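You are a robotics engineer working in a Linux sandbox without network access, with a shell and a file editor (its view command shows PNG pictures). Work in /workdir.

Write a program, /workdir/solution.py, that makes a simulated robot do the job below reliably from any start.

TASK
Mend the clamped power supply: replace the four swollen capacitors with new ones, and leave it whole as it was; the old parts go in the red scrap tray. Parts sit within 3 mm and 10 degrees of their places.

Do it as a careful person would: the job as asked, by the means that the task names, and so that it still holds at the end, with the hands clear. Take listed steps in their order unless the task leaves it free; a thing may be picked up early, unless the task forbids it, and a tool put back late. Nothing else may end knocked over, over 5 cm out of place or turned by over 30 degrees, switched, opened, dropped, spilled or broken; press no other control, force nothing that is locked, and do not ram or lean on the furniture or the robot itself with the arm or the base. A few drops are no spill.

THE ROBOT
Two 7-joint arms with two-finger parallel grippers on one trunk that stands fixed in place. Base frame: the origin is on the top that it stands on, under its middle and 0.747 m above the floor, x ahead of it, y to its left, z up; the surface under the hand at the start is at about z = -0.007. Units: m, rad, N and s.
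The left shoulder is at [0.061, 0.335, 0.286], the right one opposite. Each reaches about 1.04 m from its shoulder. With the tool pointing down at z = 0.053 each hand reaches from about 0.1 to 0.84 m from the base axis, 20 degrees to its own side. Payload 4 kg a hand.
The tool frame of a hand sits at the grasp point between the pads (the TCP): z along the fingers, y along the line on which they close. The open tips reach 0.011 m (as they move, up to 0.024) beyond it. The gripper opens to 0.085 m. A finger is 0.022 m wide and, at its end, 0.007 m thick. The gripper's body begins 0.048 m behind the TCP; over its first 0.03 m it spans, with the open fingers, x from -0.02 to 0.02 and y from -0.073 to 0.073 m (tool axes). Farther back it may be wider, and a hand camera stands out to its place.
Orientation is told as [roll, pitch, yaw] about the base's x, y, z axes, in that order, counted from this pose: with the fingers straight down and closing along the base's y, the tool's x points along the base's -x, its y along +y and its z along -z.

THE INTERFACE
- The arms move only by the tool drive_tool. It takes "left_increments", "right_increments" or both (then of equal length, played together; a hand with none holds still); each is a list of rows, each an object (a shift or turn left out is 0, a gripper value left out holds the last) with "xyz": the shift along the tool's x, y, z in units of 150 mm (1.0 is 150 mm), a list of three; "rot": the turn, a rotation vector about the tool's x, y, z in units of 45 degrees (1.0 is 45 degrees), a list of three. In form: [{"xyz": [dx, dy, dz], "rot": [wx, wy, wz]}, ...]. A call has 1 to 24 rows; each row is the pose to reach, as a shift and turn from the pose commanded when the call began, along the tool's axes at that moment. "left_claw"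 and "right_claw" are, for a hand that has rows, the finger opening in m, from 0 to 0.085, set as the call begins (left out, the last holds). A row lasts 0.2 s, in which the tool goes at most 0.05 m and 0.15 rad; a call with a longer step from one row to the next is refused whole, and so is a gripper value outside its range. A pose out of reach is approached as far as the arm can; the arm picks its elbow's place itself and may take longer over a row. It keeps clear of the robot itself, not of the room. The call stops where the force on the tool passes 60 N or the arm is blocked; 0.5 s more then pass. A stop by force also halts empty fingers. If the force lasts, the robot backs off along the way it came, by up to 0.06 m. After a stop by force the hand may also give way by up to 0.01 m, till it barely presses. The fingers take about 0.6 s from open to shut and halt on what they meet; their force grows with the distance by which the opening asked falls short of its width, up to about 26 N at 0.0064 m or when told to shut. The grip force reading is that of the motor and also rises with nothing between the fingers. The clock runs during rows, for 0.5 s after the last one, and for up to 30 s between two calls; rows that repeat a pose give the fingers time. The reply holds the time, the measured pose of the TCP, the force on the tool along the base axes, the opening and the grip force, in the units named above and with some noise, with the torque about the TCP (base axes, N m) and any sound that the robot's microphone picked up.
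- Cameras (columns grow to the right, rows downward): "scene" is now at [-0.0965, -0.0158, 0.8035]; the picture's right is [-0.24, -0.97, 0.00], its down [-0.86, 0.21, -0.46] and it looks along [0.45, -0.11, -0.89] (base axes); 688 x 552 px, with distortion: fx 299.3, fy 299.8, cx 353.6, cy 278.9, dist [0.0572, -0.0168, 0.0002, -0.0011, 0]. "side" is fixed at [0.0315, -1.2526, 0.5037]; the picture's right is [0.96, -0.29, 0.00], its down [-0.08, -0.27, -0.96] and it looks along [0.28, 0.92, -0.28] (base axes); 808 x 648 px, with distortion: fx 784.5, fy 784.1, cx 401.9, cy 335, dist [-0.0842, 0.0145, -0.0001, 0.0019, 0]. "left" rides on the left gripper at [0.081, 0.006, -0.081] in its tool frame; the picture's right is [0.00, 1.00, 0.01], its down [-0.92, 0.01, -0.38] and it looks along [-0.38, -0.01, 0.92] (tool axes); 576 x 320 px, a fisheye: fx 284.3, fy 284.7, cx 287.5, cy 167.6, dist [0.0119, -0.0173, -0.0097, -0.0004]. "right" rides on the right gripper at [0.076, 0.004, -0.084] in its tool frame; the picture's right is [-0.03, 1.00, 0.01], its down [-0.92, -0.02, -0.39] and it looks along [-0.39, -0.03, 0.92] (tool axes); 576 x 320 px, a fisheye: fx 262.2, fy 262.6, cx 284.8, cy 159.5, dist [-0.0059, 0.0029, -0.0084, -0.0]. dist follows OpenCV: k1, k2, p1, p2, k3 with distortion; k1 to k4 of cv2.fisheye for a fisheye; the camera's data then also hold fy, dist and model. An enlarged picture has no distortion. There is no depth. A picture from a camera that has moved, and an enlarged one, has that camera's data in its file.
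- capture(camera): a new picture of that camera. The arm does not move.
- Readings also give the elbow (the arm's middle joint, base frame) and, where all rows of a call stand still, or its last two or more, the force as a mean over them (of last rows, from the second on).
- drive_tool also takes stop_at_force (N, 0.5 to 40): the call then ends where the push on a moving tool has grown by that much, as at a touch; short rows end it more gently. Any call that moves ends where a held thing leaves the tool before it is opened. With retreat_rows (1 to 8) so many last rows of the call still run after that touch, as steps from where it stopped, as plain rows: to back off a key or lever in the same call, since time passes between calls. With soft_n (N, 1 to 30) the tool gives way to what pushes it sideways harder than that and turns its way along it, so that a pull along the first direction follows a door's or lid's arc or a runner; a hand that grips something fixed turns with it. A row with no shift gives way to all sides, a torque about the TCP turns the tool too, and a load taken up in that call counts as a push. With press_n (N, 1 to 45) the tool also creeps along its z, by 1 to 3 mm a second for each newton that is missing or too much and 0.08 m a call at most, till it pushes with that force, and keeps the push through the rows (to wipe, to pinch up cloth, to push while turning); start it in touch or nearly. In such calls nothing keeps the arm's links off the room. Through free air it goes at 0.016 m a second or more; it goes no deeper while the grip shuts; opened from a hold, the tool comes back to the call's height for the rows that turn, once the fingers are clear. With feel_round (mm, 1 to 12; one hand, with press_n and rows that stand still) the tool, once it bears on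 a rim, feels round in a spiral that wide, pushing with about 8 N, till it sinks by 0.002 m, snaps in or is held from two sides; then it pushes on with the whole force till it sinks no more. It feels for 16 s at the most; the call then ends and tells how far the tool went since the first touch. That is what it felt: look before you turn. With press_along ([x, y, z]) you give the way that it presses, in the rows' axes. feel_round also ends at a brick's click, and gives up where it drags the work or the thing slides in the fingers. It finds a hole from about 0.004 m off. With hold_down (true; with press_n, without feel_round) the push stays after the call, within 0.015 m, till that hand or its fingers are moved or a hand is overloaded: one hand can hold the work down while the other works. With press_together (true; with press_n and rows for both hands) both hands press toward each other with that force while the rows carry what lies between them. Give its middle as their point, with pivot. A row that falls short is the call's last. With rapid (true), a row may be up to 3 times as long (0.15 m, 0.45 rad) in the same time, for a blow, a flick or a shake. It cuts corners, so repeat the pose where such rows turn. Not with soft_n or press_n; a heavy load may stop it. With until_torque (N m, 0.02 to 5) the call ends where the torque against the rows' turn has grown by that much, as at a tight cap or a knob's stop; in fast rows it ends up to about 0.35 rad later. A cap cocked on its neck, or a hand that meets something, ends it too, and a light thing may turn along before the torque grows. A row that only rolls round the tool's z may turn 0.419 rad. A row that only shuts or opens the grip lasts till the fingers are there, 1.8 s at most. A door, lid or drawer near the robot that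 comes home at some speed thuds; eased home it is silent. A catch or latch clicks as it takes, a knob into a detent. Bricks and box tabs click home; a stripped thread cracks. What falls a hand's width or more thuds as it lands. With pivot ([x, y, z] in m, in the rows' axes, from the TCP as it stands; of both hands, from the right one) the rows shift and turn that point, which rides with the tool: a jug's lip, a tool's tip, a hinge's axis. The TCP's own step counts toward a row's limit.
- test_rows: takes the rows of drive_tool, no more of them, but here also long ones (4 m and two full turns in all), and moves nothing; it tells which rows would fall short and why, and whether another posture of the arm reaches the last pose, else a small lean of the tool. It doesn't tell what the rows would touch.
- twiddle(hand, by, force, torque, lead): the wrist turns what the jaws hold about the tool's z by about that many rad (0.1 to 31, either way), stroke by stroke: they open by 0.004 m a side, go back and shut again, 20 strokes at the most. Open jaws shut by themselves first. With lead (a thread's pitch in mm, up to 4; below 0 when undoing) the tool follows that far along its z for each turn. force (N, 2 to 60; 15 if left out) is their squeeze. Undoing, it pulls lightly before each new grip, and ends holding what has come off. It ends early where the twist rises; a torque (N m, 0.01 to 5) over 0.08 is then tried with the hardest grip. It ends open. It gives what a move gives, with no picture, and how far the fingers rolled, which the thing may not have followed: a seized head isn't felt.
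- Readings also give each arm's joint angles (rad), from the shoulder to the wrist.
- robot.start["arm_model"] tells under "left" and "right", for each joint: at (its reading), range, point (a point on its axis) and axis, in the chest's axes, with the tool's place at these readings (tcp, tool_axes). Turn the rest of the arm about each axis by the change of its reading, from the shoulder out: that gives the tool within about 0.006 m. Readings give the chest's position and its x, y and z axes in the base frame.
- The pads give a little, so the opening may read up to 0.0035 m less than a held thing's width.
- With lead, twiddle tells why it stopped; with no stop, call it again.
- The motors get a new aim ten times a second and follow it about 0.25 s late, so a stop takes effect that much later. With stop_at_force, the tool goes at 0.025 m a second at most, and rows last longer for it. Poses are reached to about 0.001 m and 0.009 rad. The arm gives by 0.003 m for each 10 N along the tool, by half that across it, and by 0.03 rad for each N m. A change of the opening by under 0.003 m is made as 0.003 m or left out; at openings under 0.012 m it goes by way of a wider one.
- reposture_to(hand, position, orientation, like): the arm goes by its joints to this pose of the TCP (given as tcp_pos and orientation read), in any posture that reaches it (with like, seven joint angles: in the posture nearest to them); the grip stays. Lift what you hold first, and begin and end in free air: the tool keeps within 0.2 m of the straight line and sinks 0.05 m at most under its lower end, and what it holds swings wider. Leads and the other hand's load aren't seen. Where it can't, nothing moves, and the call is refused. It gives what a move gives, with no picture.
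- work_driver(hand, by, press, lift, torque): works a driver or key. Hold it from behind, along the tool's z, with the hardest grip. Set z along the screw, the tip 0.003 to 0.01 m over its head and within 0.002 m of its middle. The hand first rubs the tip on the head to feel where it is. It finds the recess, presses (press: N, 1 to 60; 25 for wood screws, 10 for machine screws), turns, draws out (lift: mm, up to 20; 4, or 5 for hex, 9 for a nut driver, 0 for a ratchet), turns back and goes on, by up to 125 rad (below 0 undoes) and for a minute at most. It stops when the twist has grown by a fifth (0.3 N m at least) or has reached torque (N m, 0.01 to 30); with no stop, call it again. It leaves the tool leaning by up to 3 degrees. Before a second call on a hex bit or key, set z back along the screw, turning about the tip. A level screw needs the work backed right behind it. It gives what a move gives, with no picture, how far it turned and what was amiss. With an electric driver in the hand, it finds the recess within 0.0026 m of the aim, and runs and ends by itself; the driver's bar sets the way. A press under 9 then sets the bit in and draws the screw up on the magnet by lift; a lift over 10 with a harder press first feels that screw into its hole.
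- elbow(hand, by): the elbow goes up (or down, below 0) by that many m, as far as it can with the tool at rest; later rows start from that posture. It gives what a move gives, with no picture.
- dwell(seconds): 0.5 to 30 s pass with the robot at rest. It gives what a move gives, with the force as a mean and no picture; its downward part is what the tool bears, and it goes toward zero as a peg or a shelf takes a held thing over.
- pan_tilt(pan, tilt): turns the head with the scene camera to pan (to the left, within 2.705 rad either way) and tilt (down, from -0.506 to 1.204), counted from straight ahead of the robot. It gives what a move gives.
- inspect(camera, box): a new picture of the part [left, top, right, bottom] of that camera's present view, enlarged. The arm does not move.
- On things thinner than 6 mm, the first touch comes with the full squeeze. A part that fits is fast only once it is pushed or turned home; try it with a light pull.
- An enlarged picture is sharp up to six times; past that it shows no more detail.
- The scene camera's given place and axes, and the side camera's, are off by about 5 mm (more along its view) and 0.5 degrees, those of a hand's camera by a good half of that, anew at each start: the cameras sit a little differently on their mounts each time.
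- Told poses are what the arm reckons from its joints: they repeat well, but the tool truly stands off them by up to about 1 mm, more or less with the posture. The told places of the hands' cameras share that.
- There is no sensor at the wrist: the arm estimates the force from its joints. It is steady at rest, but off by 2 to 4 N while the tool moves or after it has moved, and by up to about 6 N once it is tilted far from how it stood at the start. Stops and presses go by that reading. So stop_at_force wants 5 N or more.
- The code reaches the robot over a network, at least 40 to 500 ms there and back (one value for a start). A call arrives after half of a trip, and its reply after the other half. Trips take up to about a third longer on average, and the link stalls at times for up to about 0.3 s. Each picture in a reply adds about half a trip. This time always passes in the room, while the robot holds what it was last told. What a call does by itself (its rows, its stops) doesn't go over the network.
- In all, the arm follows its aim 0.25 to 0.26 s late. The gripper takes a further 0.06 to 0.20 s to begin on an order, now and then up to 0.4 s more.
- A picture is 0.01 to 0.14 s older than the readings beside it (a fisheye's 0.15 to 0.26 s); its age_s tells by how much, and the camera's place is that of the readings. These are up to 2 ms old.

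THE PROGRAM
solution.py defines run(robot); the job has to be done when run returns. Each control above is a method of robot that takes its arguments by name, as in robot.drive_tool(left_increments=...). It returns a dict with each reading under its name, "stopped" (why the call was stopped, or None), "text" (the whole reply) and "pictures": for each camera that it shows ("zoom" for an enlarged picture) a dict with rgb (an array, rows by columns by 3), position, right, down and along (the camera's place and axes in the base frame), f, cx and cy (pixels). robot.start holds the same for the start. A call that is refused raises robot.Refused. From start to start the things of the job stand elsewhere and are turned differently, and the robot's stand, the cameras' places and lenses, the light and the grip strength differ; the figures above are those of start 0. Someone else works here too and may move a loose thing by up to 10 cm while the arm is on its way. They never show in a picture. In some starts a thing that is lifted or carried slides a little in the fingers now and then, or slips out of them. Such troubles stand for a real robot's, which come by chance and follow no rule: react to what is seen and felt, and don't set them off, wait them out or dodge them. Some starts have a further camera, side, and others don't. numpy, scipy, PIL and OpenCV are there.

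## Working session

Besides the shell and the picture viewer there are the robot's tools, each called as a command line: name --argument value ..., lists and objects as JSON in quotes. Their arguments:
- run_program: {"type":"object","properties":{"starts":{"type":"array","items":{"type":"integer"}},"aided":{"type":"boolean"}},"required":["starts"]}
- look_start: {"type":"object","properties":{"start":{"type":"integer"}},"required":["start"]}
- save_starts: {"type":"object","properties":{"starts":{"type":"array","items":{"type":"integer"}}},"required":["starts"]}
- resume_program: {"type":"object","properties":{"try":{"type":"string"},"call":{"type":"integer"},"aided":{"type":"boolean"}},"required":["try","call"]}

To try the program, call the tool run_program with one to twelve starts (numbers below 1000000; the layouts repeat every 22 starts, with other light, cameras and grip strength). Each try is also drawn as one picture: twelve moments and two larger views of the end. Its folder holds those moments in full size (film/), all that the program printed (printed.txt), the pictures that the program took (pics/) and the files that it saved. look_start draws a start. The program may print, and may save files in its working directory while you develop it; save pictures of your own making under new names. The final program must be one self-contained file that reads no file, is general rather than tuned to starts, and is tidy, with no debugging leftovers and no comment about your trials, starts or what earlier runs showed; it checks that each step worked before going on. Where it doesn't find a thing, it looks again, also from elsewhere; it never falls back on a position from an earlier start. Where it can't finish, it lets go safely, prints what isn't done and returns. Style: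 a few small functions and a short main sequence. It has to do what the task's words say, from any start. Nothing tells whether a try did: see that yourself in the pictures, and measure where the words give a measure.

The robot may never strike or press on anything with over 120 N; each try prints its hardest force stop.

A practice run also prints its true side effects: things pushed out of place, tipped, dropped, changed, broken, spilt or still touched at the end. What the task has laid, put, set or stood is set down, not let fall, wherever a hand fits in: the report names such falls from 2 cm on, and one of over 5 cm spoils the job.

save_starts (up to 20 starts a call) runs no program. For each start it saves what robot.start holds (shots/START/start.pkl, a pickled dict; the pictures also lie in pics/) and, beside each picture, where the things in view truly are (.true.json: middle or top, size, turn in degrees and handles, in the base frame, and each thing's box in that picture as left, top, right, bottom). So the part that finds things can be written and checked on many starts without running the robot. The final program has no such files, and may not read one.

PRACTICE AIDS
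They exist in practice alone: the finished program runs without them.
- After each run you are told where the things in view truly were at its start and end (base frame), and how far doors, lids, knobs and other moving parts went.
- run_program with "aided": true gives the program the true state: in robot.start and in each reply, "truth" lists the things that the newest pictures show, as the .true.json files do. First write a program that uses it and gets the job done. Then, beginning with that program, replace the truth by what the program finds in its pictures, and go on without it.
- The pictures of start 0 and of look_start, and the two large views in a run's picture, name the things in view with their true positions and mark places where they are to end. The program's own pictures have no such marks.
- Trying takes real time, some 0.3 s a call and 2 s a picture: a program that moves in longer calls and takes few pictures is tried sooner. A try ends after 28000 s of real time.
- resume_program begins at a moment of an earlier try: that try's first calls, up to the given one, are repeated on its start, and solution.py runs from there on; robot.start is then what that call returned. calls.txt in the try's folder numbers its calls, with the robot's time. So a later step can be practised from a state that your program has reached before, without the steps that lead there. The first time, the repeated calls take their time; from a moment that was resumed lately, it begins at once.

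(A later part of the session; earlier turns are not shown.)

```bash
cd /workdir && cat src/e_cell.py; cat build.py; ls dev; cat dev/log.py dev/mech.py; cat rep.py sh.py ed.py
```

```text
# ---------------------------------------------------------------- moving about and looking

GAZES = [{"pan": -0.1, "tilt": 1.05}, {"pan": 0.25, "tilt": 0.95}, {"pan": -0.45, "tilt": 0.95}]
HOPELESS = -3.5                                 # the merit below which a course can't be followed


def downward(point, leans=(0, 0.25, 0.5), yaws=16):
    """Tool poses at the point with the fingers down, turned and leaning all ways."""
    yaw, lean, way = combinations(around(yaws), leans, around(8))
    keep = (lean > 0) | (way == 0)
    return pose(point, circle(way, lean)[keep]) @ frame(0, circle(yaw[keep]), -Z)


def backed(tools, *distances):
    """For each tool pose, those that lie so far back along its fingers."""
    return tools[..., None, :, :] @ pose(-np.outer(distances, Z))


def sphere_room(boxes, tools, opening):
    """Where the hand's spheres are at the tool's poses, and how far each is from the boxes."""
    spheres = hand_spheres(opening)
    middles = place(tools, spheres[:, :3])
    return middles, distance_to(boxes, middles) - spheres[:, 3]


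def clearance(boxes, tools, opening):
    return sphere_room(boxes, tools, opening)[1].min(axis=-1)


def plan_route(arm, goal, boxes):
    """Postures that lead to the goal, straight or by the lowest of some detours that is clear."""
    ends = np.array([arm.joints, goal])
    end_middles, end_rooms = sphere_room(boxes, arm.tool_at(ends), arm.opening)
    routes = ends[None]
    for spread in (0.02, 0.04, 0.06, 0.09, 0.13, 0.18, 0.25, 0.25, 0.25, 0):
        tools = arm.tool_at(np.hstack(np.linspace(routes[:, :-1], routes[:, 1:], 50 // len(routes[0]))))
        middles, rooms = sphere_room(boxes, tools, arm.opening)
        needed = (end_rooms + 0.15 * norm(middles[:, :, None] - end_middles, axis=-1)).min(axis=2)
        clear = np.all(rooms > np.minimum(needed - 4 * MM, 0.03), axis=(1, 2))
        if clear.any():
            effort = origin(tools)[..., 2].max(axis=1) + 0.1 * norm(np.diff(routes, axis=1), axis=2).sum(axis=1)
            return routes[clear][effort[clear].argmin(), 1:]
        shares = np.sort(RANDOM.uniform(-0.3, 1.3, (60, 2, 2)).clip(0, 1), axis=1).repeat([6, 1], axis=2)
        offsets = spread * (Z + RANDOM.normal(0, 0.6, (60, 2, 3)))
        detours = pose(offsets) @ arm.tool_at(ends[0] + shares * (ends[1] - ends[0]))
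        usable = arm.ease(detours).min(axis=1) >= min(arm.ease(detours).min(axis=1).max(), 0.03)
        routes = np.array([[ends[0], *stops, goal] for stops in arm.joints_for(detours[usable])])
    raise Setback(f"the {arm.name} hand finds no clear way")


def lean_of(tools):
    return np.arccos(np.clip(-axis(tools)[..., 2], -1, 1))


def shortfall(margins, wanted):
    """0 where all margins are as wide as wanted, -1 where the least is nil, far less beyond that."""
    least = margins.min(axis=-1)
    return np.minimum(least / wanted - 1, 0) - 2 * (least < 0)


class Cell:
    """The robot together with what it knows of the bench."""

    def __init__(self, robot):
        self.robot = robot
        self.arms = [Arm(robot, "left"), Arm(robot, "right")]
        self.head_error, self.gazes = pose(), deque(GAZES)
        self.bench = None
        self.seated, self.loose, self.tried_grips = [], [], []
        self.first_views = []
        self.scrapper, self.laying, self.scrap_area = None, None, 0.0

    def other(self, arm):
        return self.arms[arm is self.arms[0]]

    def obstacles(self, besides=None):
        cans = self.seated + self.loose
        return self.bench.fixtures() + [can.box() for can in cans if can is not besides]

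    def free_spot(self):
        """A clear place on the mat that both hands reach."""
        half = np.multiply(MAT_SIZE, self.bench.scale * MM / 2) - 0.07
        spots = place(self.bench.mat, vectors(*combinations(*np.linspace(-half, half, 40).T), 0))
        room = np.minimum(distance_to(self.obstacles()[2:], spots), 0.085)
        stretch = np.max([abs(norm(spots - arm.shoulder, axis=1) - 0.58) for arm in self.arms], axis=0)
        return spots[np.argmax(room - 0.15 * stretch)]

    def comfort(self, arm, courses, ease=0.22):
        """How well each course (a few tool poses) suits the arm's joints and elbow."""
        walls = self.bench.walls()
        elbow_room = distance_to(walls, arm.elbow_for(courses))
        needed = min(distance_to(walls, arm.shoulder), 0.11)
        return 1.3 * shortfall(arm.ease(courses) - 0.03, ease) + shortfall(elbow_room - needed, 0.03)

    def choose(self, courses, opening, arms=None, besides=None, wanted=0.015, bonus=0.0):
        """The best arm and course (by its index) for room, reach and an upright hand; its merit."""
        room = clearance(self.obstacles(besides), courses, opening)
        merits = bonus + 2 * shortfall(room, wanted) - lean_of(courses[:, 0]) + [
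            self.comfort(arm, courses) - 0.08 * np.abs(arm.joints_for(courses[:, 0]) - arm.joints).max(axis=-1)
            for arm in arms or self.arms]
        hand, index = np.unravel_index(merits.argmax(), merits.shape)
        return (arms or self.arms)[hand], index, merits.max()

    def park(self, *arms):
        for arm in arms:
            if not arm.parked:
                self.travel(arm, arm.tool_at(np.append(PARKED[:6], np.clip(arm.joints[6], -0.3, 0.3))), False)

    def travel(self, arm, target, alone=True):
        """Takes the hand to a far pose; the other one parks first, if this one is to be alone."""
        if alone:
            self.park(self.other(arm))
        for stop in plan_route(arm, arm.joints_for(target), self.obstacles() if self.bench else []):
            arm.swing(stop)

    def head_views(self, tiles):
        """Views of the bench from the head, cut into so many tiles each way."""
        self.park(*self.arms)
        self.robot.pan_tilt(**self.gazes[0])
        lens, half, views = self.robot.start["pictures"]["scene"], np.array([0.8, 0.62]) / tiles, []
        for tile in product(range(1 - tiles, tiles, 2), repeat=2):
            box = zoom_box(lens, np.append(0.9 * half * tile, 1), half)
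            views.append(View(self.robot.inspect(camera="scene", box=box)["pictures"]["zoom"],
                              self.head_error))
        return views

    def close_views(self, point, radius=0.045, distance=0.1):
        """Views of a point from three sides, by the hand that gets there most easily."""
        stations = pose(distance * (0.45 * X - Z) - vectors([0.015, 0.115, 0.115], [0, 0.07, -0.07], 0))
        courses = downward(point, yaws=12)[:, None] @ stations
        arm, index, merit = self.choose(courses, 0.085, wanted=0.025)
        if merit < HOPELESS:
            raise Setback("neither hand gets there to look")
        self.travel(arm, courses[index, 0])
        views = []
        for station in courses[index]:
            arm.move(station, rest=2, claw=0.085)
            views.append(arm.look(point, radius))
        return views

    def sweep(self):
        """Views from above of one part of the bench after the other, for what the head can't see."""
        for x, y in product((0.15, 0.4, -0.1, -0.35), (0, -0.26)):
            with suppress(Setback):
                yield self.close_views(place(self.bench.mat, vectors(x, y, 0))[0], 0.2, 0.22)


def calibrate_camera(cell, arm):
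    """Finds how far the hand's camera sits off its told place, from a view of the shut pads."""
    courses = downward(cell.free_spot(), (0, 0.25))[:, None] @ pose((0.04, 0, -0.09))
    cell.travel(arm, courses[cell.choose(courses, 0.085, [arm])[1], 0])
    arm.move(arm.aim, rest=6, claw=0)
    told = arm.pose @ frame(np.multiply(PADS_MIDDLE, MM), Z, X)
    seen, _, contrast = fit_rectangle([arm.look(origin(told), 0.04)], told, np.multiply(PADS_SIZE, MM / 2),
                                      None, (0.002, 0.002, 0.002, 0.003, 0), (1.5 * MM, 0.6 * MM, 0.25 * MM))
    if contrast < 0.5:
        raise Setback(f"the {arm.name} camera doesn't show the pads")
    arm.mount_error += origin(told - seen) @ arm.pose[:3, :3]


def measure_board(cell):
    """The circuit board's pose and the scale of the things, from close by."""
    bench = cell.bench
    views = cell.close_views(origin(bench.board), 0.16, 0.19)
    board, factor, contrast = fit_rectangle(
        views, bench.board, np.multiply(BOARD_SIZE, bench.scale * MM / 2), -2 * Y,
        (0.01, 0.01, 0.01, 0.02, 0.03), (8 * MM, 2.5 * MM, 0.8 * MM))
    if contrast < 0.35:
        raise Setback("the circuit board can't be measured")
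    return board, bench.scale * factor


def measure_mat(cell):
    """The mat's pose, from close views of the wooden rack that is fixed on it."""
    bench, (x0, x1, y0, y1, top) = cell.bench, np.multiply(RACK, cell.bench.scale * MM)
    rack = pose(((x0 + x1) / 2, (y0 + y1) / 2, top))
    seen, _, contrast = fit_rectangle(
        cell.close_views(origin(bench.mat @ rack), 0.16, 0.17), bench.mat @ rack,
        ((x1 - x0) / 2, (y1 - y0) / 2), (1, -1, 0), (0.006, 0.006, 0, 0.015, 0), (5 * MM, 2 * MM, MM))
    if contrast < 0.35:
        raise Setback("the wooden rack can't be measured")
    return seen @ inv(rack)


def survey(cell):
    """Maps the bench: roughly from the head, then exactly with the hands' cameras."""
    overview, = cell.head_views(1)
    board, scale = spot_board(overview)
    cell.bench = bench = Bench(find_mat(overview, board, scale), board, scale)
    bench.tray, cell.seated = find_tray([overview], bench), bench.seats()
    for arm in reversed(cell.arms):
        calibrate_camera(cell, arm)
    board, bench.scale = measure_board(cell)
    seen, _, _ = fit_rectangle([overview], board, np.multiply(BOARD_SIZE, bench.scale * MM / 2), -2 * Y,
                               (0.01, 0.01, 0, 0.02, 0), (10 * MM, 4 * MM, 1.5 * MM))
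    bench.board = board @ pose(BOARD_EDGE * MM * Z)
    bench.mat = bench.board @ inv(seen) @ find_mat(overview, seen, bench.scale)
    bench.mat, cell.seated = measure_mat(cell), bench.seats()
    bench.tray = find_tray(cell.close_views(origin(bench.tray[0]), 0.16, 0.17), bench)
    cell.head_error = board @ inv(seen) @ cell.head_error
    cell.first_views = cell.head_views(2)


import sys,glob
s=''.join(open(f).read() for f in sorted(glob.glob('src/*.py'))).rstrip()+'\n'
open('core.py','w').write(s)
open('solution.py','w').write(s+''.join('\n\n'+open(f'dev/{n}.py').read() for n in sys.argv[1:]))
collect.py
log.py
mech.py
x.py
import pickle, traceback, time as _time
LOG=open('log.txt','w',buffering=1); STORE=[]
np.set_printoptions(precision=1,suppress=True,linewidth=200)
def log(*a): print(*a,file=LOG)
_vi=View.__init__
def _init(self,picture,correction=np.eye(4)):
    _vi(self,picture,correction); self.pic=picture
View.__init__=_init
def pack(v):
    if isinstance(v,View): return dict(v.pic,position=v.eye,right=v.axes[:,0],down=v.axes[:,1],along=v.axes[:,2],rgb=None,n=v.pic['n'])
    if isinstance(v,(list,tuple)): return [pack(x) for x in v]
    if isinstance(v,dict): return {k:pack(x) for k,x in v.items()}
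    if hasattr(v,'__dataclass_fields__'): return dict(pack(vars(v)),cls=type(v).__name__)
    return v
def keep(tag,**k):
    STORE.append(dict(pack(k),tag=tag)); pickle.dump(STORE,open('store.pkl','wb'))
class Spy:
    def __init__(s,r): s.r=r; s.start=r.start; s.Refused=r.Refused; s.n=0; s.truth=r.start.get('truth')
    def __getattr__(s,name):
        def call(**k):
            try: o=getattr(s.r,name)(**k)
            except s.r.Refused as e: log('REFUSED',name,e); raise
            s.n+=1
            if name=='inspect':
                o['pictures']['zoom']['n']=s.n; s.truth=o.get('truth')
                cv2.imwrite(f'z{s.n}.jpg',o['pictures']['zoom']['rgb'][...,::-1],[cv2.IMWRITE_JPEG_QUALITY,98,cv2.IMWRITE_JPEG_SAMPLING_FACTOR,cv2.IMWRITE_JPEG_SAMPLING_FACTOR_444])
                log(f'#{s.n}',name,k['camera'])
            else:
                for h in('left','right'):
                    if k.get('hand')==h or h+'_increments' in k:
                        if h+'_tcp_pos' not in o: log(f'#{s.n}',name,o['text'][:200]); continue
                        log(f'#{s.n}',round(o['time']),name[:5],h[0],np.array(o[h+'_tcp_pos'])*1e3,np.degrees(o[h+'_orientation']).round().astype(int),'F',np.array(o[h+'_wrist_force']),'w',round(o[h+'_grip_width']*1e3,1),'q3',round(o[h+'_joint angles'][2],2),
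                            {a:(round(b,4) if isinstance(b,float) else b) for a,b in k.items() if 'incr' not in a and a not in('hand','position','orientation','like')} or '',(o['stopped'] or '')[:160],
                            {a:b for a,b in o.items() if not a.startswith(('left','right','chest','head','stopped')) and a not in('text','truth','pictures','time','stops so far')} or '')
            return o
        return call
def brief(v):
    if isinstance(v,Capacitor): return f'<{v.size.name} {origin(v.pose)*1e3} z{(axis(v.pose)*100).round().astype(int)} x{(axis(v.pose,0)*100).round().astype(int)}>'
    if isinstance(v,Arm): return v.name
    if isinstance(v,np.ndarray) and v.shape==(4,4): return f'{origin(v)*1e3} z{(axis(v)*100).round().astype(int)} x{(axis(v,0)*100).round().astype(int)}'
    if isinstance(v,np.ndarray): return str(v*1e3)
    if isinstance(v,(list,tuple)): return '('+', '.join(map(brief,v))+')'
    return f'{v:.3f}' if isinstance(v,float) else str(v)
def trace(name,store=False):
    f=globals()[name]
    def g(*a,**k):
        if not store: log('>>',name)
        o=f(*a,**k); log('<<',name,brief(o))
        if store: keep(name,args=a,out=o,now=SPY[0].truth)
        return o
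    globals()[name]=g
SPY=[]
for n in 'fit_top find_stripe drift spot_changes fit_seat find_capacitor spot_new_parts find_tray fit_rectangle'.split(): trace(n,True)
for n in 'plan_pick plan_meeting pull_out scrap press_home lay_aside take_by_top tray_has_more measure_mat'.split(): trace(n)
_run=run
_si=Setback.__init__
Setback.__init__=lambda s,*a:(_si(s,*a),log('SETBACK',*a))[0]
_survey=survey
def survey(c):
    _survey(c); keep('bench',bench=c.bench,head=c.head_error); log('BENCH',brief(list(vars(c.bench).values())))
def run(robot):
    robot=Spy(robot); SPY.append(robot); keep('truth',truth=robot.start.get('truth'))
    try: _run(robot); log('END')
    except Exception: log(traceback.format_exc())
import sys,glob,re
for d in sorted(glob.glob(f'runs/{sys.argv[1]}*')):
    L=open(d+'/log.txt').read().splitlines(); ev=[]; n=''
    for l in L:
        if l.startswith('#'): n=l.split()[0]
        m=re.search(r"'heard': '([^']*)'",l)
        if m: ev.append(m[1]+('' if m[1] in('pop','snap') else n))
        if 'held thing left' in l: ev.append('LOST'+n)
        elif 'stopped' in l and not re.search('changed by as much|it sank|SETBACK|Setback',l): ev.append('STOP'+n+l[l.index('stopped')+26:][:50])
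        if l.startswith(('SETBACK','PRINT')) or re.match(r'\S*(Error|Setback)',l): ev.append(f'[{n} {l[:110]}]')
        if l.startswith('>> lay_aside'): ev.append('aside'+n)
        if l.startswith('REFUSED'): ev.append('ref'+n)
    print(d[5:],' '.join(ev))
import sys,re,glob
f=glob.glob(f'runs/{sys.argv[1]}*start{sys.argv[2]}/log.txt')[0]; a,b=map(int,sys.argv[3:5]); n=0
for l in open(f):
    if l.startswith('#'): n=int(l.split()[0][1:])
    if a<=n<=b and 'inspect' not in l and not l.startswith('>>'):
        l=re.sub(r"\{'stops so far[^}]*\}|; the commanded pose.*?(?=\{|$)|stopped in | hand\): the force on the tool",'',l.rstrip()); print(re.sub(' +',' ',l)[:int(sys.argv[5]) if len(sys.argv)>5 else 200])
import re
def sub(f,a,b):
    f=f'/workdir/src/{f}.py' if '/' not in f else f; s=open(f).read(); assert s.count(a)==1,(f,s.count(a),a[:60]); open(f,'w').write(s.replace(a,b))
def func(f,name,new):
    """replace a top-level function or a method"""
    f=f'/workdir/src/{f}.py'; s=open(f).read(); m=re.search(rf'^( *)def {name}\(',s,re.M); ind=len(m[1])
    e=re.compile(rf'\n\n+(?= {{0,{ind}}}\S|\Z)').search(s,m.end())
    new=new.strip('\n')
    open(f,'w').write(s[:m.start()]+new+s[e.start():] if new else s[:m.start()]+s[e.end():])
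```

run_program --starts '[27,28,38,34,40,41,42,43,35,23,24,37]' --aided true

```text
start 27: the program ran to its end; ended at 869 s after 433 calls; force stops 0; side effects: none; picture: runs/022_start27/film.png
truly, at the start (base frame, m): new capacitor middle [0.197, 0.116, 0.016], turned -120.0 degrees; new capacitor middle [0.467, -0.142, 0.016], turned -136.0 degrees; new capacitor middle [0.176, 0.01, 0.013], turned 28.0 degrees; new capacitor middle [0.331, 0.132, 0.013], turned -101.0 degrees; swollen capacitor middle [0.452, 0.01, 0.044], turned -177.0 degrees; swollen capacitor middle [0.455, -0.048, 0.044], turned -177.0 degrees; swollen capacitor middle [0.343, 0.044, 0.042], turned -177.0 degrees; swollen capacitor middle [0.346, -0.008, 0.042], turned -177.0 degrees; red scrap tray top [0.774, 0.009, 0.008], turned -157.0 degrees; capacitor leaflet middle [0.505, -0.283, 0.13], turned -177.0 degrees; clamped power supply middle [0.408, -0.005, 0.027], turned -177.0 degrees; blue job board middle [0.546, -0.118, 0.004], turned -177.0 degrees; red scrap tray middle [0.774, 0.009, 0.022], turned -157.0 degrees
truly, at the end (base frame, m): new capacitor middle [0.455, -0.049, 0.042], turned -177.0 degrees; new capacitor middle [0.452, 0.01, 0.043], turned -177.0 degrees; new capacitor middle [0.343, 0.044, 0.04], turned -177.0 degrees; new capacitor middle [0.346, -0.008, 0.04], turned -177.0 degrees; swollen capacitor middle [0.761, -0.007, 0.02], turned 15.0 degrees; swollen capacitor middle [0.751, 0.044, 0.02], turned -167.0 degrees; swollen capacitor middle [0.786, 0.034, 0.017], turned 17.0 degrees; swollen capacitor middle [0.8, -0.006, 0.017], turned 19.0 degrees; red scrap tray top [0.774, 0.009, 0.008], turned -157.0 degrees

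start 28: the program ran to its end; ended at 735 s after 408 calls; force stops 0; side effects: none; picture: runs/022_start28/film.png
truly, at the start (base frame, m): new capacitor middle [0.129, 0.143, 0.007], turned -20.0 degrees; new capacitor middle [0.176, -0.071, 0.007], turned 97.0 degrees; new capacitor middle [0.365, 0.111, 0.004], turned 6.0 degrees; new capacitor middle [0.301, 0.109, 0.004], turned 24.0 degrees; swollen capacitor middle [0.469, -0.049, 0.044], turned 174.0 degrees; swollen capacitor middle [0.463, -0.102, 0.044], turned 174.0 degrees; swollen capacitor middle [0.375, -0.001, 0.042], turned 174.0 degrees; swollen capacitor middle [0.37, -0.049, 0.042], turned 174.0 degrees; red scrap tray top [0.735, -0.089, 0.01], turned 168.0 degrees; capacitor leaflet middle [0.485, -0.322, 0.13], turned 177.0 degrees; clamped power supply middle [0.427, -0.055, 0.029], turned 174.0 degrees; blue job board middle [0.539, -0.173, 0.007], turned 177.0 degrees; red scrap tray middle [0.735, -0.089, 0.024], turned 168.0 degrees
truly, at the end (base frame, m): new capacitor middle [0.463, -0.103, 0.043], turned 174.0 degrees; new capacitor middle [0.469, -0.049, 0.042], turned 174.0 degrees; new capacitor middle [0.375, -0.001, 0.04], turned 174.0 degrees; new capacitor middle [0.37, -0.049, 0.04], turned 174.0 degrees; swollen capacitor middle [0.713, -0.114, 0.022], turned -155.0 degrees; swollen capacitor middle [0.697, -0.078, 0.022], turned 36.0 degrees; swollen capacitor middle [0.759, -0.054, 0.019], turned 28.0 degrees; swollen capacitor middle [0.754, -0.113, 0.019], turned -151.0 degrees; red scrap tray top [0.735, -0.089, 0.01], turned 168.0 degrees

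start 38: the program ran to its end; ended at 774 s after 397 calls; force stops 0; side effects: none; picture: runs/022_start38/film.png
truly, at the start (base frame, m): new capacitor middle [0.502, -0.089, 0.016], turned -68.0 degrees; new capacitor middle [0.307, -0.379, 0.011], turned -71.0 degrees; new capacitor middle [0.149, -0.226, 0.009], turned 27.0 degrees; new capacitor middle [0.205, -0.164, 0.013], turned -177.0 degrees; swollen capacitor middle [0.34, -0.076, 0.044], turned -90.0 degrees; swollen capacitor middle [0.398, -0.076, 0.044], turned -90.0 degrees; swollen capacitor middle [0.301, -0.183, 0.042], turned -90.0 degrees; swollen capacitor middle [0.352, -0.183, 0.042], turned -90.0 degrees; red scrap tray top [0.359, 0.242, 0.007], turned 94.0 degrees; clamped power supply middle [0.352, -0.121, 0.027], turned -90.0 degrees; blue job board middle [0.476, 0.02, 0.004], turned -90.0 degrees; capacitor leaflet middle [0.64, -0.029, 0.134], turned -90.0 degrees; red scrap tray middle [0.359, 0.242, 0.02], turned 94.0 degrees
truly, at the end (base frame, m): new capacitor middle [0.34, -0.076, 0.042], turned -90.0 degrees; new capacitor middle [0.398, -0.076, 0.042], turned -90.0 degrees; new capacitor middle [0.3, -0.183, 0.04], turned -90.0 degrees; new capacitor middle [0.352, -0.183, 0.041], turned -90.0 degrees; swollen capacitor middle [0.338, 0.27, 0.02], turned -25.0 degrees; swollen capacitor middle [0.378, 0.26, 0.02], turned 151.0 degrees; swollen capacitor middle [0.4, 0.227, 0.016], turned -32.0 degrees; swollen capacitor middle [0.347, 0.229, 0.016], turned -32.0 degrees; red scrap tray top [0.359, 0.242, 0.007], turned 94.0 degrees

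start 34: the program ran to its end; ended at 936 s after 438 calls; force stops 0; side effects: none; picture: runs/022_start34/film.png
truly, at the start (base frame, m): new capacitor middle [0.164, -0.271, 0.017], turned -28.0 degrees; new capacitor middle [0.452, -0.181, 0.017], turned -22.0 degrees; new capacitor middle [0.171, -0.355, 0.013], turned 112.0 degrees; new capacitor middle [0.23, -0.387, 0.002], turned -138.0 degrees; swollen capacitor middle [0.294, -0.087, 0.044], turned -92.0 degrees; swollen capacitor middle [0.35, -0.089, 0.044], turned -92.0 degrees; swollen capacitor middle [0.252, -0.189, 0.041], turned -92.0 degrees; swollen capacitor middle [0.302, -0.19, 0.041], turned -92.0 degrees; red scrap tray top [0.339, 0.209, 0.009], turned 84.0 degrees; capacitor leaflet middle [0.588, -0.064, 0.129], turned -92.0 degrees; blue job board middle [0.432, -0.01, 0.005], turned -92.0 degrees; clamped power supply middle [0.304, -0.131, 0.028], turned -92.0 degrees
truly, at the end (base frame, m): new capacitor middle [0.294, -0.087, 0.042], turned -92.0 degrees; new capacitor middle [0.35, -0.089, 0.042], turned -92.0 degrees; new capacitor middle [0.302, -0.19, 0.04], turned -92.0 degrees; new capacitor middle [0.252, -0.189, 0.041], turned -92.0 degrees; swollen capacitor middle [0.331, 0.171, 0.02], turned -24.0 degrees; swollen capacitor middle [0.368, 0.185, 0.021], turned 151.0 degrees; swollen capacitor middle [0.305, 0.203, 0.017], turned -30.0 degrees; swollen capacitor middle [0.342, 0.228, 0.017], turned -33.0 degrees; red scrap tray top [0.339, 0.209, 0.009], turned 84.0 degrees

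start 40: the program ran to its end; ended at 782 s after 438 calls; force stops 0; side effects: none; picture: runs/022_start40/film.png
truly, at the start (base frame, m): new capacitor middle [0.205, -0.186, 0.022], turned -106.0 degrees; new capacitor middle [0.125, 0.005, 0.011], turned 57.0 degrees; new capacitor middle [0.183, 0.134, 0.007], turned -46.0 degrees; new capacitor middle [0.245, -0.081, 0.019], turned -6.0 degrees; swollen capacitor middle [0.409, -0.02, 0.049], turned -170.0 degrees; swollen capacitor middle [0.419, -0.074, 0.049], turned -170.0 degrees; swollen capacitor middle [0.302, -0.001, 0.046], turned -170.0 degrees; swollen capacitor middle [0.311, -0.05, 0.046], turned -170.0 degrees; red scrap tray top [0.729, -0.033, 0.014], turned -130.0 degrees; capacitor leaflet middle [0.46, -0.302, 0.138], turned 180.0 degrees; clamped power supply middle [0.369, -0.039, 0.033], turned -170.0 degrees; blue job board middle [0.508, -0.146, 0.01], turned 180.0 degrees; red scrap tray middle [0.729, -0.033, 0.029], turned -130.0 degrees
truly, at the end (base frame, m): new capacitor middle [0.409, -0.02, 0.047], turned -170.0 degrees; new capacitor middle [0.419, -0.074, 0.047], turned -170.0 degrees; new capacitor middle [0.311, -0.05, 0.045], turned -170.0 degrees; new capacitor middle [0.302, -0.001, 0.045], turned -170.0 degrees; swollen capacitor middle [0.753, -0.032, 0.026], turned -137.0 degrees; swollen capacitor middle [0.715, -0.001, 0.026], turned -140.0 degrees; swollen capacitor middle [0.715, -0.046, 0.023], turned -135.0 degrees; swollen capacitor middle [0.678, -0.016, 0.023], turned -134.0 degrees; red scrap tray top [0.729, -0.033, 0.014], turned -130.0 degrees

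start 41: the program ran to its end; ended at 795 s after 441 calls; force stops 0; side effects: none; picture: runs/022_start41/film.png
truly, at the start (base frame, m): new capacitor middle [0.299, -0.402, 0.011], turned -88.0 degrees; new capacitor middle [0.475, -0.205, 0.017], turned 94.0 degrees; new capacitor middle [0.503, -0.302, 0.013], turned -176.0 degrees; new capacitor middle [0.356, -0.51, 0.002], turned -78.0 degrees; swollen capacitor middle [0.342, -0.111, 0.044], turned -101.0 degrees; swollen capacitor middle [0.397, -0.121, 0.044], turned -101.0 degrees; swollen capacitor middle [0.286, -0.205, 0.041], turned -101.0 degrees; swollen capacitor middle [0.335, -0.214, 0.041], turned -101.0 degrees; red scrap tray top [0.373, 0.178, 0.009], turned 85.0 degrees; capacitor leaflet middle [0.614, -0.083, 0.129], turned -93.0 degrees; blue job board middle [0.46, -0.028, 0.005], turned -93.0 degrees; clamped power supply middle [0.346, -0.156, 0.028], turned -101.0 degrees; red scrap tray middle [0.373, 0.178, 0.022], turned 85.0 degrees
truly, at the end (base frame, m): new capacitor middle [0.343, -0.111, 0.042], turned -101.0 degrees; new capacitor middle [0.397, -0.121, 0.042], turned -101.0 degrees; new capacitor middle [0.287, -0.205, 0.04], turned -101.0 degrees; new capacitor middle [0.335, -0.214, 0.041], turned -101.0 degrees; swollen capacitor middle [0.356, 0.148, 0.021], turned 145.0 degrees; swollen capacitor middle [0.4, 0.15, 0.021], turned -29.0 degrees; swollen capacitor middle [0.352, 0.202, 0.017], turned 151.0 degrees; swollen capacitor middle [0.388, 0.201, 0.017], turned -33.0 degrees; red scrap tray top [0.373, 0.178, 0.009], turned 85.0 degrees

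start 42: the program ran to its end; ended at 1071 s after 631 calls; force stops 0; side effects: none; picture: runs/022_start42/film.png
truly, at the start (base frame, m): new capacitor middle [0.494, -0.193, 0.018], turned 42.0 degrees; new capacitor middle [0.317, -0.34, 0.018], turned -89.0 degrees; new capacitor middle [0.234, -0.304, 0.014], turned 1.0 degrees; new capacitor middle [0.41, -0.338, 0.014], turned -48.0 degrees; swollen capacitor middle [0.353, -0.063, 0.045], turned -96.0 degrees; swollen capacitor middle [0.41, -0.07, 0.045], turned -96.0 degrees; swollen capacitor middle [0.302, -0.165, 0.043], turned -96.0 degrees; swollen capacitor middle [0.354, -0.17, 0.043], turned -96.0 degrees; red scrap tray top [0.357, 0.241, 0.009], turned 101.0 degrees; capacitor leaflet middle [0.628, -0.019, 0.134], turned -89.0 degrees; blue job board middle [0.464, 0.027, 0.005], turned -89.0 degrees; clamped power supply middle [0.36, -0.109, 0.029], turned -96.0 degrees; red scrap tray middle [0.357, 0.241, 0.023], turned 101.0 degrees
truly, at the end (base frame, m): new capacitor middle [0.41, -0.07, 0.044], turned -96.0 degrees; new capacitor middle [0.317, -0.34, 0.018], turned -89.0 degrees; new capacitor middle [0.234, -0.304, 0.014], turned 1.0 degrees; new capacitor middle [0.41, -0.338, 0.014], turned -48.0 degrees; swollen capacitor middle [0.355, 0.224, 0.021], turned -28.0 degrees; swollen capacitor middle [0.385, 0.268, 0.022], turned -33.0 degrees; swollen capacitor middle [0.399, 0.225, 0.018], turned -32.0 degrees; swollen capacitor middle [0.345, 0.264, 0.018], turned -32.0 degrees; red scrap tray top [0.357, 0.241, 0.009], turned 101.0 degrees
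Not done: fitting a new large capacitor (no new large capacitor is to be found), and all that comes after it.

start 43: the program ran to its end; ended at 772 s after 357 calls; force stops 0; side effects: none; picture: runs/022_start43/film.png
truly, at the start (base frame, m): new capacitor middle [0.264, -0.167, 0.017], turned 10.0 degrees; new capacitor middle [0.269, 0.097, 0.017], turned -74.0 degrees; new capacitor middle [0.072, -0.14, 0.002], turned 153.0 degrees; new capacitor middle [0.12, -0.074, 0.002], turned -22.0 degrees; swollen capacitor middle [0.425, -0.026, 0.044], turned 179.0 degrees; swollen capacitor middle [0.423, -0.082, 0.044], turned 179.0 degrees; swollen capacitor middle [0.322, 0.016, 0.042], turned 179.0 degrees; swollen capacitor middle [0.32, -0.035, 0.042], turned 179.0 degrees; red scrap tray top [0.703, -0.052, 0.009], turned 57.0 degrees; capacitor leaflet middle [0.448, -0.325, 0.13], turned 178.0 degrees; blue job board middle [0.503, -0.17, 0.005], turned 178.0 degrees; clamped power supply middle [0.381, -0.036, 0.028], turned 179.0 degrees; red scrap tray middle [0.703, -0.052, 0.022], turned 57.0 degrees
truly, at the end (base frame, m): new capacitor middle [0.425, -0.025, 0.043], turned 179.0 degrees; new capacitor middle [0.424, -0.082, 0.043], turned 179.0 degrees; new capacitor middle [0.32, -0.035, 0.041], turned 179.0 degrees; new capacitor middle [0.322, 0.016, 0.041], turned 178.0 degrees; swollen capacitor middle [0.732, -0.062, 0.021], turned 125.0 degrees; swollen capacitor middle [0.683, -0.063, 0.021], turned -55.0 degrees; swollen capacitor middle [0.68, -0.019, 0.018], turned 118.0 degrees; swollen capacitor middle [0.719, -0.111, 0.017], turned -64.0 degrees; red scrap tray top [0.703, -0.052, 0.009],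 turned 57.0 degrees

start 35: the program ran to its end; ended at 816 s after 372 calls; force stops 0; side effects: none; picture: runs/022_start35/film.png
truly, at the start (base frame, m): new capacitor middle [0.225, -0.383, 0.009], turned -101.0 degrees; new capacitor middle [0.385, -0.37, 0.009], turned 179.0 degrees; new capacitor middle [0.181, -0.151, 0.017], turned 71.0 degrees; new capacitor middle [0.308, -0.291, 0.033], turned 65.0 degrees; swollen capacitor middle [0.307, -0.091, 0.048], turned -86.0 degrees; swollen capacitor middle [0.362, -0.087, 0.048], turned -86.0 degrees; swollen capacitor middle [0.276, -0.196, 0.045], turned -86.0 degrees; swollen capacitor middle [0.326, -0.192, 0.045], turned -86.0 degrees; red scrap tray top [0.312, 0.229, 0.013], turned 99.0 degrees; capacitor leaflet middle [0.592, -0.04, 0.134], turned -90.0 degrees; blue job board middle [0.435, 0.009, 0.009], turned -90.0 degrees; clamped power supply middle [0.321, -0.133, 0.032], turned -86.0 degrees
truly, at the end (base frame, m): new capacitor middle [0.308, -0.091, 0.047], turned -86.0 degrees; new capacitor middle [0.363, -0.087, 0.046], turned -86.0 degrees; new capacitor middle [0.326, -0.192, 0.044], turned -86.0 degrees; new capacitor middle [0.276, -0.196, 0.044], turned -86.0 degrees; swollen capacitor middle [0.306, 0.197, 0.025], turned -10.0 degrees; swollen capacitor middle [0.349, 0.202, 0.025], turned -9.0 degrees; swollen capacitor middle [0.282, 0.236, 0.021], turned -11.0 degrees; swollen capacitor middle [0.326, 0.246, 0.021], turned -19.0 degrees; red scrap tray top [0.312, 0.229, 0.013], turned 99.0 degrees

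start 23: the program ran to its end; ended at 747 s after 425 calls; force stops 0; side effects: none; picture: runs/022_start23/film.png
truly, at the start (base frame, m): new capacitor middle [0.187, 0.089, 0.022], turned 176.0 degrees; new capacitor middle [0.137, -0.134, 0.011], turned 47.0 degrees; new capacitor middle [0.171, 0.0, 0.012], turned -180.0 degrees; new capacitor middle [0.174, -0.157, 0.012], turned -131.0 degrees; swollen capacitor middle [0.466, 0.003, 0.049], turned 176.0 degrees; swollen capacitor middle [0.462, -0.053, 0.049], turned 176.0 degrees; swollen capacitor middle [0.365, 0.049, 0.047], turned 176.0 degrees; swollen capacitor middle [0.361, -0.001, 0.047], turned 176.0 degrees; red scrap tray top [0.754, -0.053, 0.014], turned -44.0 degrees; capacitor leaflet middle [0.499, -0.306, 0.139], turned -180.0 degrees; clamped power supply middle [0.421, -0.006, 0.033], turned 176.0 degrees; blue job board middle [0.548, -0.148, 0.01], turned -180.0 degrees
truly, at the end (base frame, m): new capacitor middle [0.466, 0.003, 0.048], turned 176.0 degrees; new capacitor middle [0.462, -0.053, 0.048], turned 176.0 degrees; new capacitor middle [0.362, -0.001, 0.046], turned 176.0 degrees; new capacitor middle [0.365, 0.049, 0.046], turned 176.0 degrees; swollen capacitor middle [0.733, -0.032, 0.027], turned -152.0 degrees; swollen capacitor middle [0.712, -0.065, 0.026], turned -138.0 degrees; swollen capacitor middle [0.752, -0.079, 0.023], turned 34.0 degrees; swollen capacitor middle [0.782, -0.031, 0.023], turned -151.0 degrees; red scrap tray top [0.754, -0.053, 0.014], turned -44.0 degrees

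start 24: the program ran to its end; ended at 764 s after 367 calls; force stops 0; side effects: none; picture: runs/022_start24/film.png
truly, at the start (base frame, m): new capacitor middle [0.165, -0.225, 0.024], turned 24.0 degrees; new capacitor middle [0.259, 0.042, 0.024], turned 13.0 degrees; new capacitor middle [0.278, 0.114, 0.02], turned -117.0 degrees; new capacitor middle [0.147, 0.044, 0.016], turned -143.0 degrees; swollen capacitor middle [0.435, -0.01, 0.052], turned -180.0 degrees; swollen capacitor middle [0.436, -0.067, 0.052], turned -180.0 degrees; swollen capacitor middle [0.329, 0.03, 0.049], turned -180.0 degrees; swollen capacitor middle [0.329, -0.022, 0.049], turned -180.0 degrees; red scrap tray top [0.738, -0.05, 0.016], turned -113.0 degrees; capacitor leaflet middle [0.481, -0.308, 0.134], turned -180.0 degrees; blue job board middle [0.53, -0.145, 0.011], turned -180.0 degrees; clamped power supply middle [0.391, -0.022, 0.035], turned -180.0 degrees; red scrap tray middle [0.738, -0.05, 0.03], turned -113.0 degrees
truly, at the end (base frame, m): new capacitor middle [0.436, -0.067, 0.05], turned -180.0 degrees; new capacitor middle [0.436, -0.009, 0.05], turned -180.0 degrees; new capacitor middle [0.329, -0.022, 0.048], turned -180.0 degrees; new capacitor middle [0.329, 0.03, 0.048], turned -180.0 degrees; swollen capacitor middle [0.75, -0.085, 0.028], turned -161.0 degrees; swollen capacitor middle [0.724, -0.024, 0.028], turned -170.0 degrees; swollen capacitor middle [0.698, -0.068, 0.025], turned -164.0 degrees; swollen capacitor middle [0.77, -0.045, 0.025], turned 19.0 degrees; red scrap tray top [0.739, -0.05, 0.016], turned -113.0 degrees

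start 37: the program ran to its end; ended at 716 s after 352 calls; force stops 0; side effects: none; picture: runs/022_start37/film.png
truly, at the start (base frame, m): new capacitor middle [0.201, -0.244, 0.018], turned 106.0 degrees; new capacitor middle [0.213, -0.315, 0.018], turned -117.0 degrees; new capacitor middle [0.312, -0.332, 0.021], turned -96.0 degrees; new capacitor middle [0.487, -0.137, 0.014], turned -23.0 degrees; swollen capacitor middle [0.336, -0.082, 0.045], turned -90.0 degrees; swollen capacitor middle [0.392, -0.082, 0.045], turned -90.0 degrees; swollen capacitor middle [0.298, -0.186, 0.042], turned -90.0 degrees; swollen capacitor middle [0.348, -0.185, 0.042], turned -90.0 degrees; red scrap tray top [0.356, 0.238, 0.01], turned 89.0 degrees; blue job board middle [0.462, 0.018, 0.006], turned -90.0 degrees; clamped power supply middle [0.348, -0.125, 0.029], turned -90.0 degrees; capacitor leaflet middle [0.62, -0.029, 0.13], turned -90.0 degrees; red scrap tray middle [0.356, 0.238, 0.024], turned 89.0 degrees
truly, at the end (base frame, m): new capacitor middle [0.336, -0.081, 0.043], turned -90.0 degrees; new capacitor middle [0.392, -0.081, 0.043], turned -90.0 degrees; new capacitor middle [0.298, -0.185, 0.041], turned -90.0 degrees; new capacitor middle [0.348, -0.185, 0.042], turned -90.0 degrees; swollen capacitor middle [0.345, 0.207, 0.022], turned 172.0 degrees; swollen capacitor middle [0.383, 0.219, 0.022], turned -13.0 degrees; swollen capacitor middle [0.358, 0.265, 0.018], turned -17.0 degrees; swollen capacitor middle [0.327, 0.266, 0.018], turned -20.0 degrees; red scrap tray top [0.356, 0.238, 0.01], turned 89.0 degrees
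```

```bash
cd /workdir; python rep.py 022
```

```text
022_start23 pop pop pop pop snap snap aside#262 snap aside#335 snap pop snap
022_start24 pop pop pop pop snap aside#207 snap snap snap
022_start27 pop pop pop pop aside#152 snap aside#223 ref#261 snap aside#297 snap aside#368 snap
022_start28 pop pop pop pop snap aside#206 snap aside#280 snap aside#351 snap
022_start34 pop pop pop pop snap aside#220 snap aside#297 snap aside#370 snap ref#435
022_start35 pop pop pop pop ref#120 snap aside#209 snap snap snap
022_start37 pop pop pop pop snap snap snap snap
022_start38 pop pop pop pop aside#159 ref#196 snap snap snap aside#337 snap
022_start40 pop pop pop pop ref#175 snap aside#209 snap snap [#329 SETBACK something is in the fingers' way] aside#353 [#373 SETBACK the right hand doesn't hold the capacitor] snap
022_start41 pop pop pop pop snap aside#214 [#229 SETBACK the new capacitor can't be taken by its foot] snap snap [#352 SETBACK the right hand doesn't hold the capacitor] aside#378 snap
022_start42 ref pop pop pop pop [#156 SETBACK the left hand doesn't hold the capacitor] snap [#278 SETBACK no new large capacitor is to be found] [#342 SETBACK no new large capacitor is to be found] [#413 SETBACK no new large capacitor is to be found] ref#420 [#485 SETBACK no new large capacitor is to be found] [#556 SETBACK no new large capacitor is to be found] [#627 SETBACK no new large capacitor is to be found]
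022_start43 pop pop pop pop snap snap ref#247 snap snap
```

```bash
cd /workdir && python sh.py 022 42 118 160 | cut -c1-220; echo ....; python sh.py 022 42 205 225 | cut -c1-220
```

```text
<< spot_new_parts ([ 323. -346.4 15.9], [ 504.1 -190.9 15.9], [ 413.3 -339.4 15.9], [ 238. -300.1 15.9])
#120 237 repos r [ 376.4 -346.2 105.4] [ 0 -14 180] F [ 2.2 0.1 -1.6] w 84.7 q3 -0.0
#121 239 drive r [ 376.6 -346.3 105.8] [ 0 -14 180] F [ 2.3 0.2 -1.7] w 84.7 q3 0.0 {'right_claw': 0.085}
#123 241 drive r [ 279.6 -276.6 130. ] [ 0 -14 180] F [2.3 0.8 0.5] w 84.7 q3 -0.07 {'right_claw': 0.085}
#125 244 drive r [ 279.9 -416.1 129.8] [ 0 -14 180] F [ 1.7 -0.1 -1.8] w 84.7 q3 0.08 {'right_claw': 0.085}
<< find_capacitor <small [ 319.8 -329. 25.4] z[ 7 -100 6] x[-18 5 98]>
#127 249 repos r [ 516.2 -208.3 117.4] [-10 10 179] F [ 1.7 0.3 -0.8] w 84.7 q3 -0.02
#128 251 drive r [ 516.3 -209. 118.4] [-10 10 179] F [ 2.4 0.4 -1. ] w 84.7 q3 -0.02 {'right_claw': 0.085}
#130 253 drive r [ 416.4 -138.8 113.3] [-10 10 179] F [ 1.2 0.4 -2. ] w 84.7 q3 0.01 {'right_claw': 0.085}
#132 256 drive r [ 418.4 -276.2 88.4] [-10 10 179] F [ 1.6 1.5 -0.5] w 84.7 q3 -0.21 {'right_claw': 0.085}
<< find_capacitor <large [ 499.2 -199.8 8.6] z[-44 57 69] x[89 17 43]>
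#134 262 repos r [ 443.6 -339.3 115.9] [ 0 0 -180] F [ 0.2 1. -0.9] w 84.7 q3 -0.0
#135 263 drive r [ 443.5 -339.2 116. ] [ 0 0 -180] F [ 0.1 0.9 -0.9] w 84.7 q3 -0.0 {'right_claw': 0.085}
#137 266 drive r [ 343.1 -269.8 115.9] [ 0 0 -180] F [ 1.6 2.7 -2.4] w 84.7 q3 -0.02 {'right_claw': 0.085}
#139 268 drive r [ 343.2 -409.7 115.9] [ 0 0 -180] F [ 2.4 1. -4.7] w 84.7 q3 0.03 {'right_claw': 0.085}
<< find_capacitor <small [ 417.5 -329.8 14. ] z[-74 -67 3] x[-13 19 97]>
#141 276 repos r [ 421.2 -330.3 801. ] [ 27 55 -149] F [ 1.2 0.4 -1.4] w 84.7 q3 -0.01
#142 280 repos l [ 241.1 -308.2 119.6] [ 4 14 61] F [0.1 2.7 0.9] w 30.3 q3 -0.03
#143 282 drive l [ 241.4 -308.1 119.7] [ 4 14 61] F [0.1 2.7 0.9] w 85.1 q3 -0.03 {'left_claw': 0.085}
#145 285 drive l [ 349.4 -258.1 91.5] [ 4 14 61] F [-0.7 1.5 2.2] w 85.1 q3 -0.06 {'left_claw': 0.085}
#147 288 drive l [ 228.4 -187.1 100.5] [ 4 14 61] F [-1.3 1.4 1.2] w 85.1 q3 -0.09 {'left_claw': 0.085}
<< find_capacitor <small [ 234.2 -315.6 14.9] z[ -3 100 -4] x[-21 3 98]>
<< plan_pick (-1.224, aside, left, [ 487.7 -184.9 43.7] z[ 2 -3 -100] x[ 62 -78 3], 0.034)
#149 294 repos l [ 225.7 -204.1 113.2] [ 9 11 83] F [-0.9 0.2 2.5] w 85.1 q3 0.01
#150 295 repos l [ 363.7 -194. 119.5] [ 7 7 97] F [-0.9 1. 0.8] w 85.1 q3 -0.02
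#151 298 repos l [ 486.9 -182.7 112.9] [ 0 2 128] F [0.7 0.2 1. ] w 85.1 q3 0.0
#152 299 drive l [ 486.8 -182.9 113.2] [ 0 2 128] F [1.2 0. 0.6] w 60.3 q3 0.0 {'left_claw': 0.06}
<< drift [ 0.4 -0.1 0. ]
#154 301 drive l [ 487.8 -184. 71.6] [ 0 2 128] F [-0.9 0.1 0.6] w 34.4 q3 0.0 {'left_claw': 0.0338}
#155 303 drive l [ 487.9 -185. 43.4] [ 0 2 128] F [-1. 1.3 3.6] w 34.4 q3 0.0 {'stop_at_force': 8}
#156 304 drive l [ 490.1 -187.8 53.5] [ 0 2 128] F [ 0.9 0.3 12.1] w 0.0 q3 0.0 {'left_claw': 0.0}
SETBACK the left hand doesn't hold the capacitor
#157 306 drive l [ 490.3 -187.9 53.7] [ 0 2 128] F [0.9 0.3 0.4] w 34.0 q3 0.0 {'left_claw': 0.0338}
#158 307 drive l [ 485.4 -180.9 64. ] [ 1 2 129] F [-0.8 -1.1 3.3] w 34.0 q3 0.0
#159 309 drive l [ 485. -180.1 103.8] [ 1 2 129] F [-1.1 -1.6 1.1] w 34.0 q3 0.0
#160 313 repos l [421.6 329.9 801.3] [ -3 60 177] F [-0.7 -2.4 1.5] w 34.0 q3 0.01
....
<< fit_top (<large [409.1 -69.4 43.5] z[ -1 1 100] x[-99 11 -1]>, 1.100)
#206 394 drive l [408.8 -69.9 80.1] [ 2 -1 -78] F [0.3 0.1 0.9] w 24.8 q3 0.04
#207 395 drive l [408.8 -69.8 80.1] [ 2 -1 -78] F [0.3 0. 0.8] w 24.8 q3 0.04
#208 398 drive l [409.6 -70. 74.9] [ 2 -1 -78] F [-0.1 0.8 3. ] w 24.8 q3 0.04 {'stop_at_force': 6} row 10 (left changed by as much as was asked
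#209 400 drive l [409.9 -70.1 71.4] [ 2 -1 -78] F [-0.5 3.7 7.9] w 24.8 q3 0.04 {'press_n': 10, 'press_along': [0.02299797222030218, -0.030986837246524637, 0.9992551772151151]} {'heard': 'snap'}
#210 402 drive l [409.9 -70.1 71.4] [ 2 -1 -78] F [0.4 2.3 1.8] w 37.4 q3 0.04 {'left_claw': 0.0368}
#211 404 drive l [407. -69.1 128.3] [ 2 -1 -78] F [-0.3 -0.1 -1.4] w 37.4 q3 0.05
<< press_home None
#212 405 drive l [435.6 -83.3 129.1] [ 2 -1 -78] F [-0.4 1.5 0.3] w 60.3 q3 0.05 {'left_claw': 0.06}
#214 407 drive l [386.7 -93.7 127.6] [ 2 -1 -78] F [0.2 2.3 2.9] w 60.3 q3 0.06 {'left_claw': 0.06}
<< fit_top (<large [409.2 -68.8 32.1] z[ 0 -2 100] x[-99 11 0]>, 1.275)
<< find_stripe (<large [409.2 -68.8 32.1] z[ 0 -2 100] x[-99 11 0]>, 0.8277422)
#216 416 repos l [421.1 329.9 800.8] [ 27 56 -148] F [ 0.7 -1.8 1.4] w 60.3 q3 0.01
<< spot_new_parts ([ 323. -346.2 15.9], [ 413.2 -339.3 15.9], [ 238. -300.1 15.9])
#222 422 repos r [466.1 -38.8 225.6] [ 0 0 -90] F [ 2.6 1.1 -0.5] w 37.4 q3 -0.03
#223 424 drive r [466.4 -38.9 225.9] [ 0 0 -90] F [ 2.6 1.1 -0.5] w 85.1 q3 -0.03 {'right_claw': 0.085}
#225 426 drive r [ 396.3 -139.2 225.6] [ 0 0 -90] F [-0.3 2.3 -1. ] w 85.1 q3 -0.03 {'right_claw': 0.085}
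```

```bash
cd /workdir && cat off.py; cat mont.py
```

```text
import pickle,cv2,numpy as np
def overview(d):
    c=dict(d['scene']); K=np.array([[c['f'],0,c['cx']],[0,c['fy'],c['cy']],[0,0,1]]); K2=K.copy(); K2[1,1]=c['f']
    c['rgb']=cv2.undistort(c['rgb'],K,np.array(c['dist']),None,K2)[80:440,120:580]; c['cx']-=120; c['cy']-=80
    return c
def G(T,n): return [t for t in T if t['name'].startswith(n) and 'centre' in t]
def yaw(T): return np.degrees(np.arctan2(T[1,0],T[0,0]))
def wrap(a): return (a+180)%360-180
np.set_printoptions(precision=1,suppress=True,linewidth=170)
import os,glob
def load(run):
    import core
    S=pickle.load(open(f'runs/{run}/store.pkl','rb'))
    class Lazy(core.View):
        def __init__(s,p): s.p=p
        def __getattr__(s,k):
            if k.startswith('__'): raise AttributeError(k)
            s.rgb=cv2.imread(f'runs/{run}/z{s.p["n"]}.jpg')[...,::-1].copy(); core.View.__init__(s,dict(s.p,rgb=s.rgb)); return s.__dict__[k]
    def un(v):
            if 'along' in v: return Lazy(v)
            d={k:un(x) for k,x in v.items()}
            return getattr(core,d.pop('cls'))(**d) if 'cls' in d else d
        return [un(x) for x in v] if isinstance(v,list) else v
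    return un(S)
def tag(S,t): return [s for s in S if s['tag']==t]
def sheet(ims,cols,size,out='v/a.png'):
    ims=[cv2.resize(i,(size,size*i.shape[0]//i.shape[1]),interpolation=cv2.INTER_AREA) for i in ims]; H=max(i.shape[0] for i in ims)
    ims=[cv2.copyMakeBorder(i,0,H-i.shape[0],0,0,0) for i in ims]
    while len(ims)%cols: ims.append(ims[0]*0)
    cv2.imwrite(out,np.vstack([np.hstack(ims[i:i+cols]) for i in range(0,len(ims),cols)])[...,::-1])
def draw(v,pose_,size,crop=.03):
    from core import place,circle,around,Z,X,origin
    im=v.rgb.copy(); L=lambda P,c,cl=False:cv2.polylines(im,[(v.pixels(place(pose_,P))*16).astype(np.int32)],cl,c,1,cv2.LINE_AA,4)
    L(circle(around(40),size.radius,0),(0,255,0),True); L(circle(around(40),size.radius,size.length),(255,0,0),True)
    L(np.array([[0,0,size.length],[size.radius*1.3,0,size.length]]),(255,255,0))
    m=place(pose_,size.length/2*Z)[0]; u=v.pixels(m); h=int(crop*v.focal/np.linalg.norm(m-v.eye))
    return cv2.getRectSubPix(im,(2*h,2*h),tuple(map(float,u)))
import sys,cv2,numpy as np
out=sys.argv[1]; cols=int(sys.argv[2]); size=int(sys.argv[3]); fs=sys.argv[4:]
ims=[]
for f in fs:
    im=cv2.imread(f); s=size/max(im.shape[:2]); im=cv2.resize(im,None,fx=s,fy=s,interpolation=cv2.INTER_AREA if s<1 else cv2.INTER_CUBIC)
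    cv2.putText(im,f.split('/')[-1][:-4] if len(set(x.split('/')[1] for x in fs))==1 else f.split('/')[1]+' '+f.split('/')[-1][:-4],(4,14),0,.45,(0,255,255),1)
    ims.append(im)
H=max(i.shape[0] for i in ims); W=max(i.shape[1] for i in ims)
ims=[cv2.copyMakeBorder(i,0,H-i.shape[0],0,W-i.shape[1],0) for i in ims]
while len(ims)%cols: ims.append(ims[0]*0)
cv2.imwrite(out,np.vstack([np.hstack(ims[i:i+cols]) for i in range(0,len(ims),cols)]))
```

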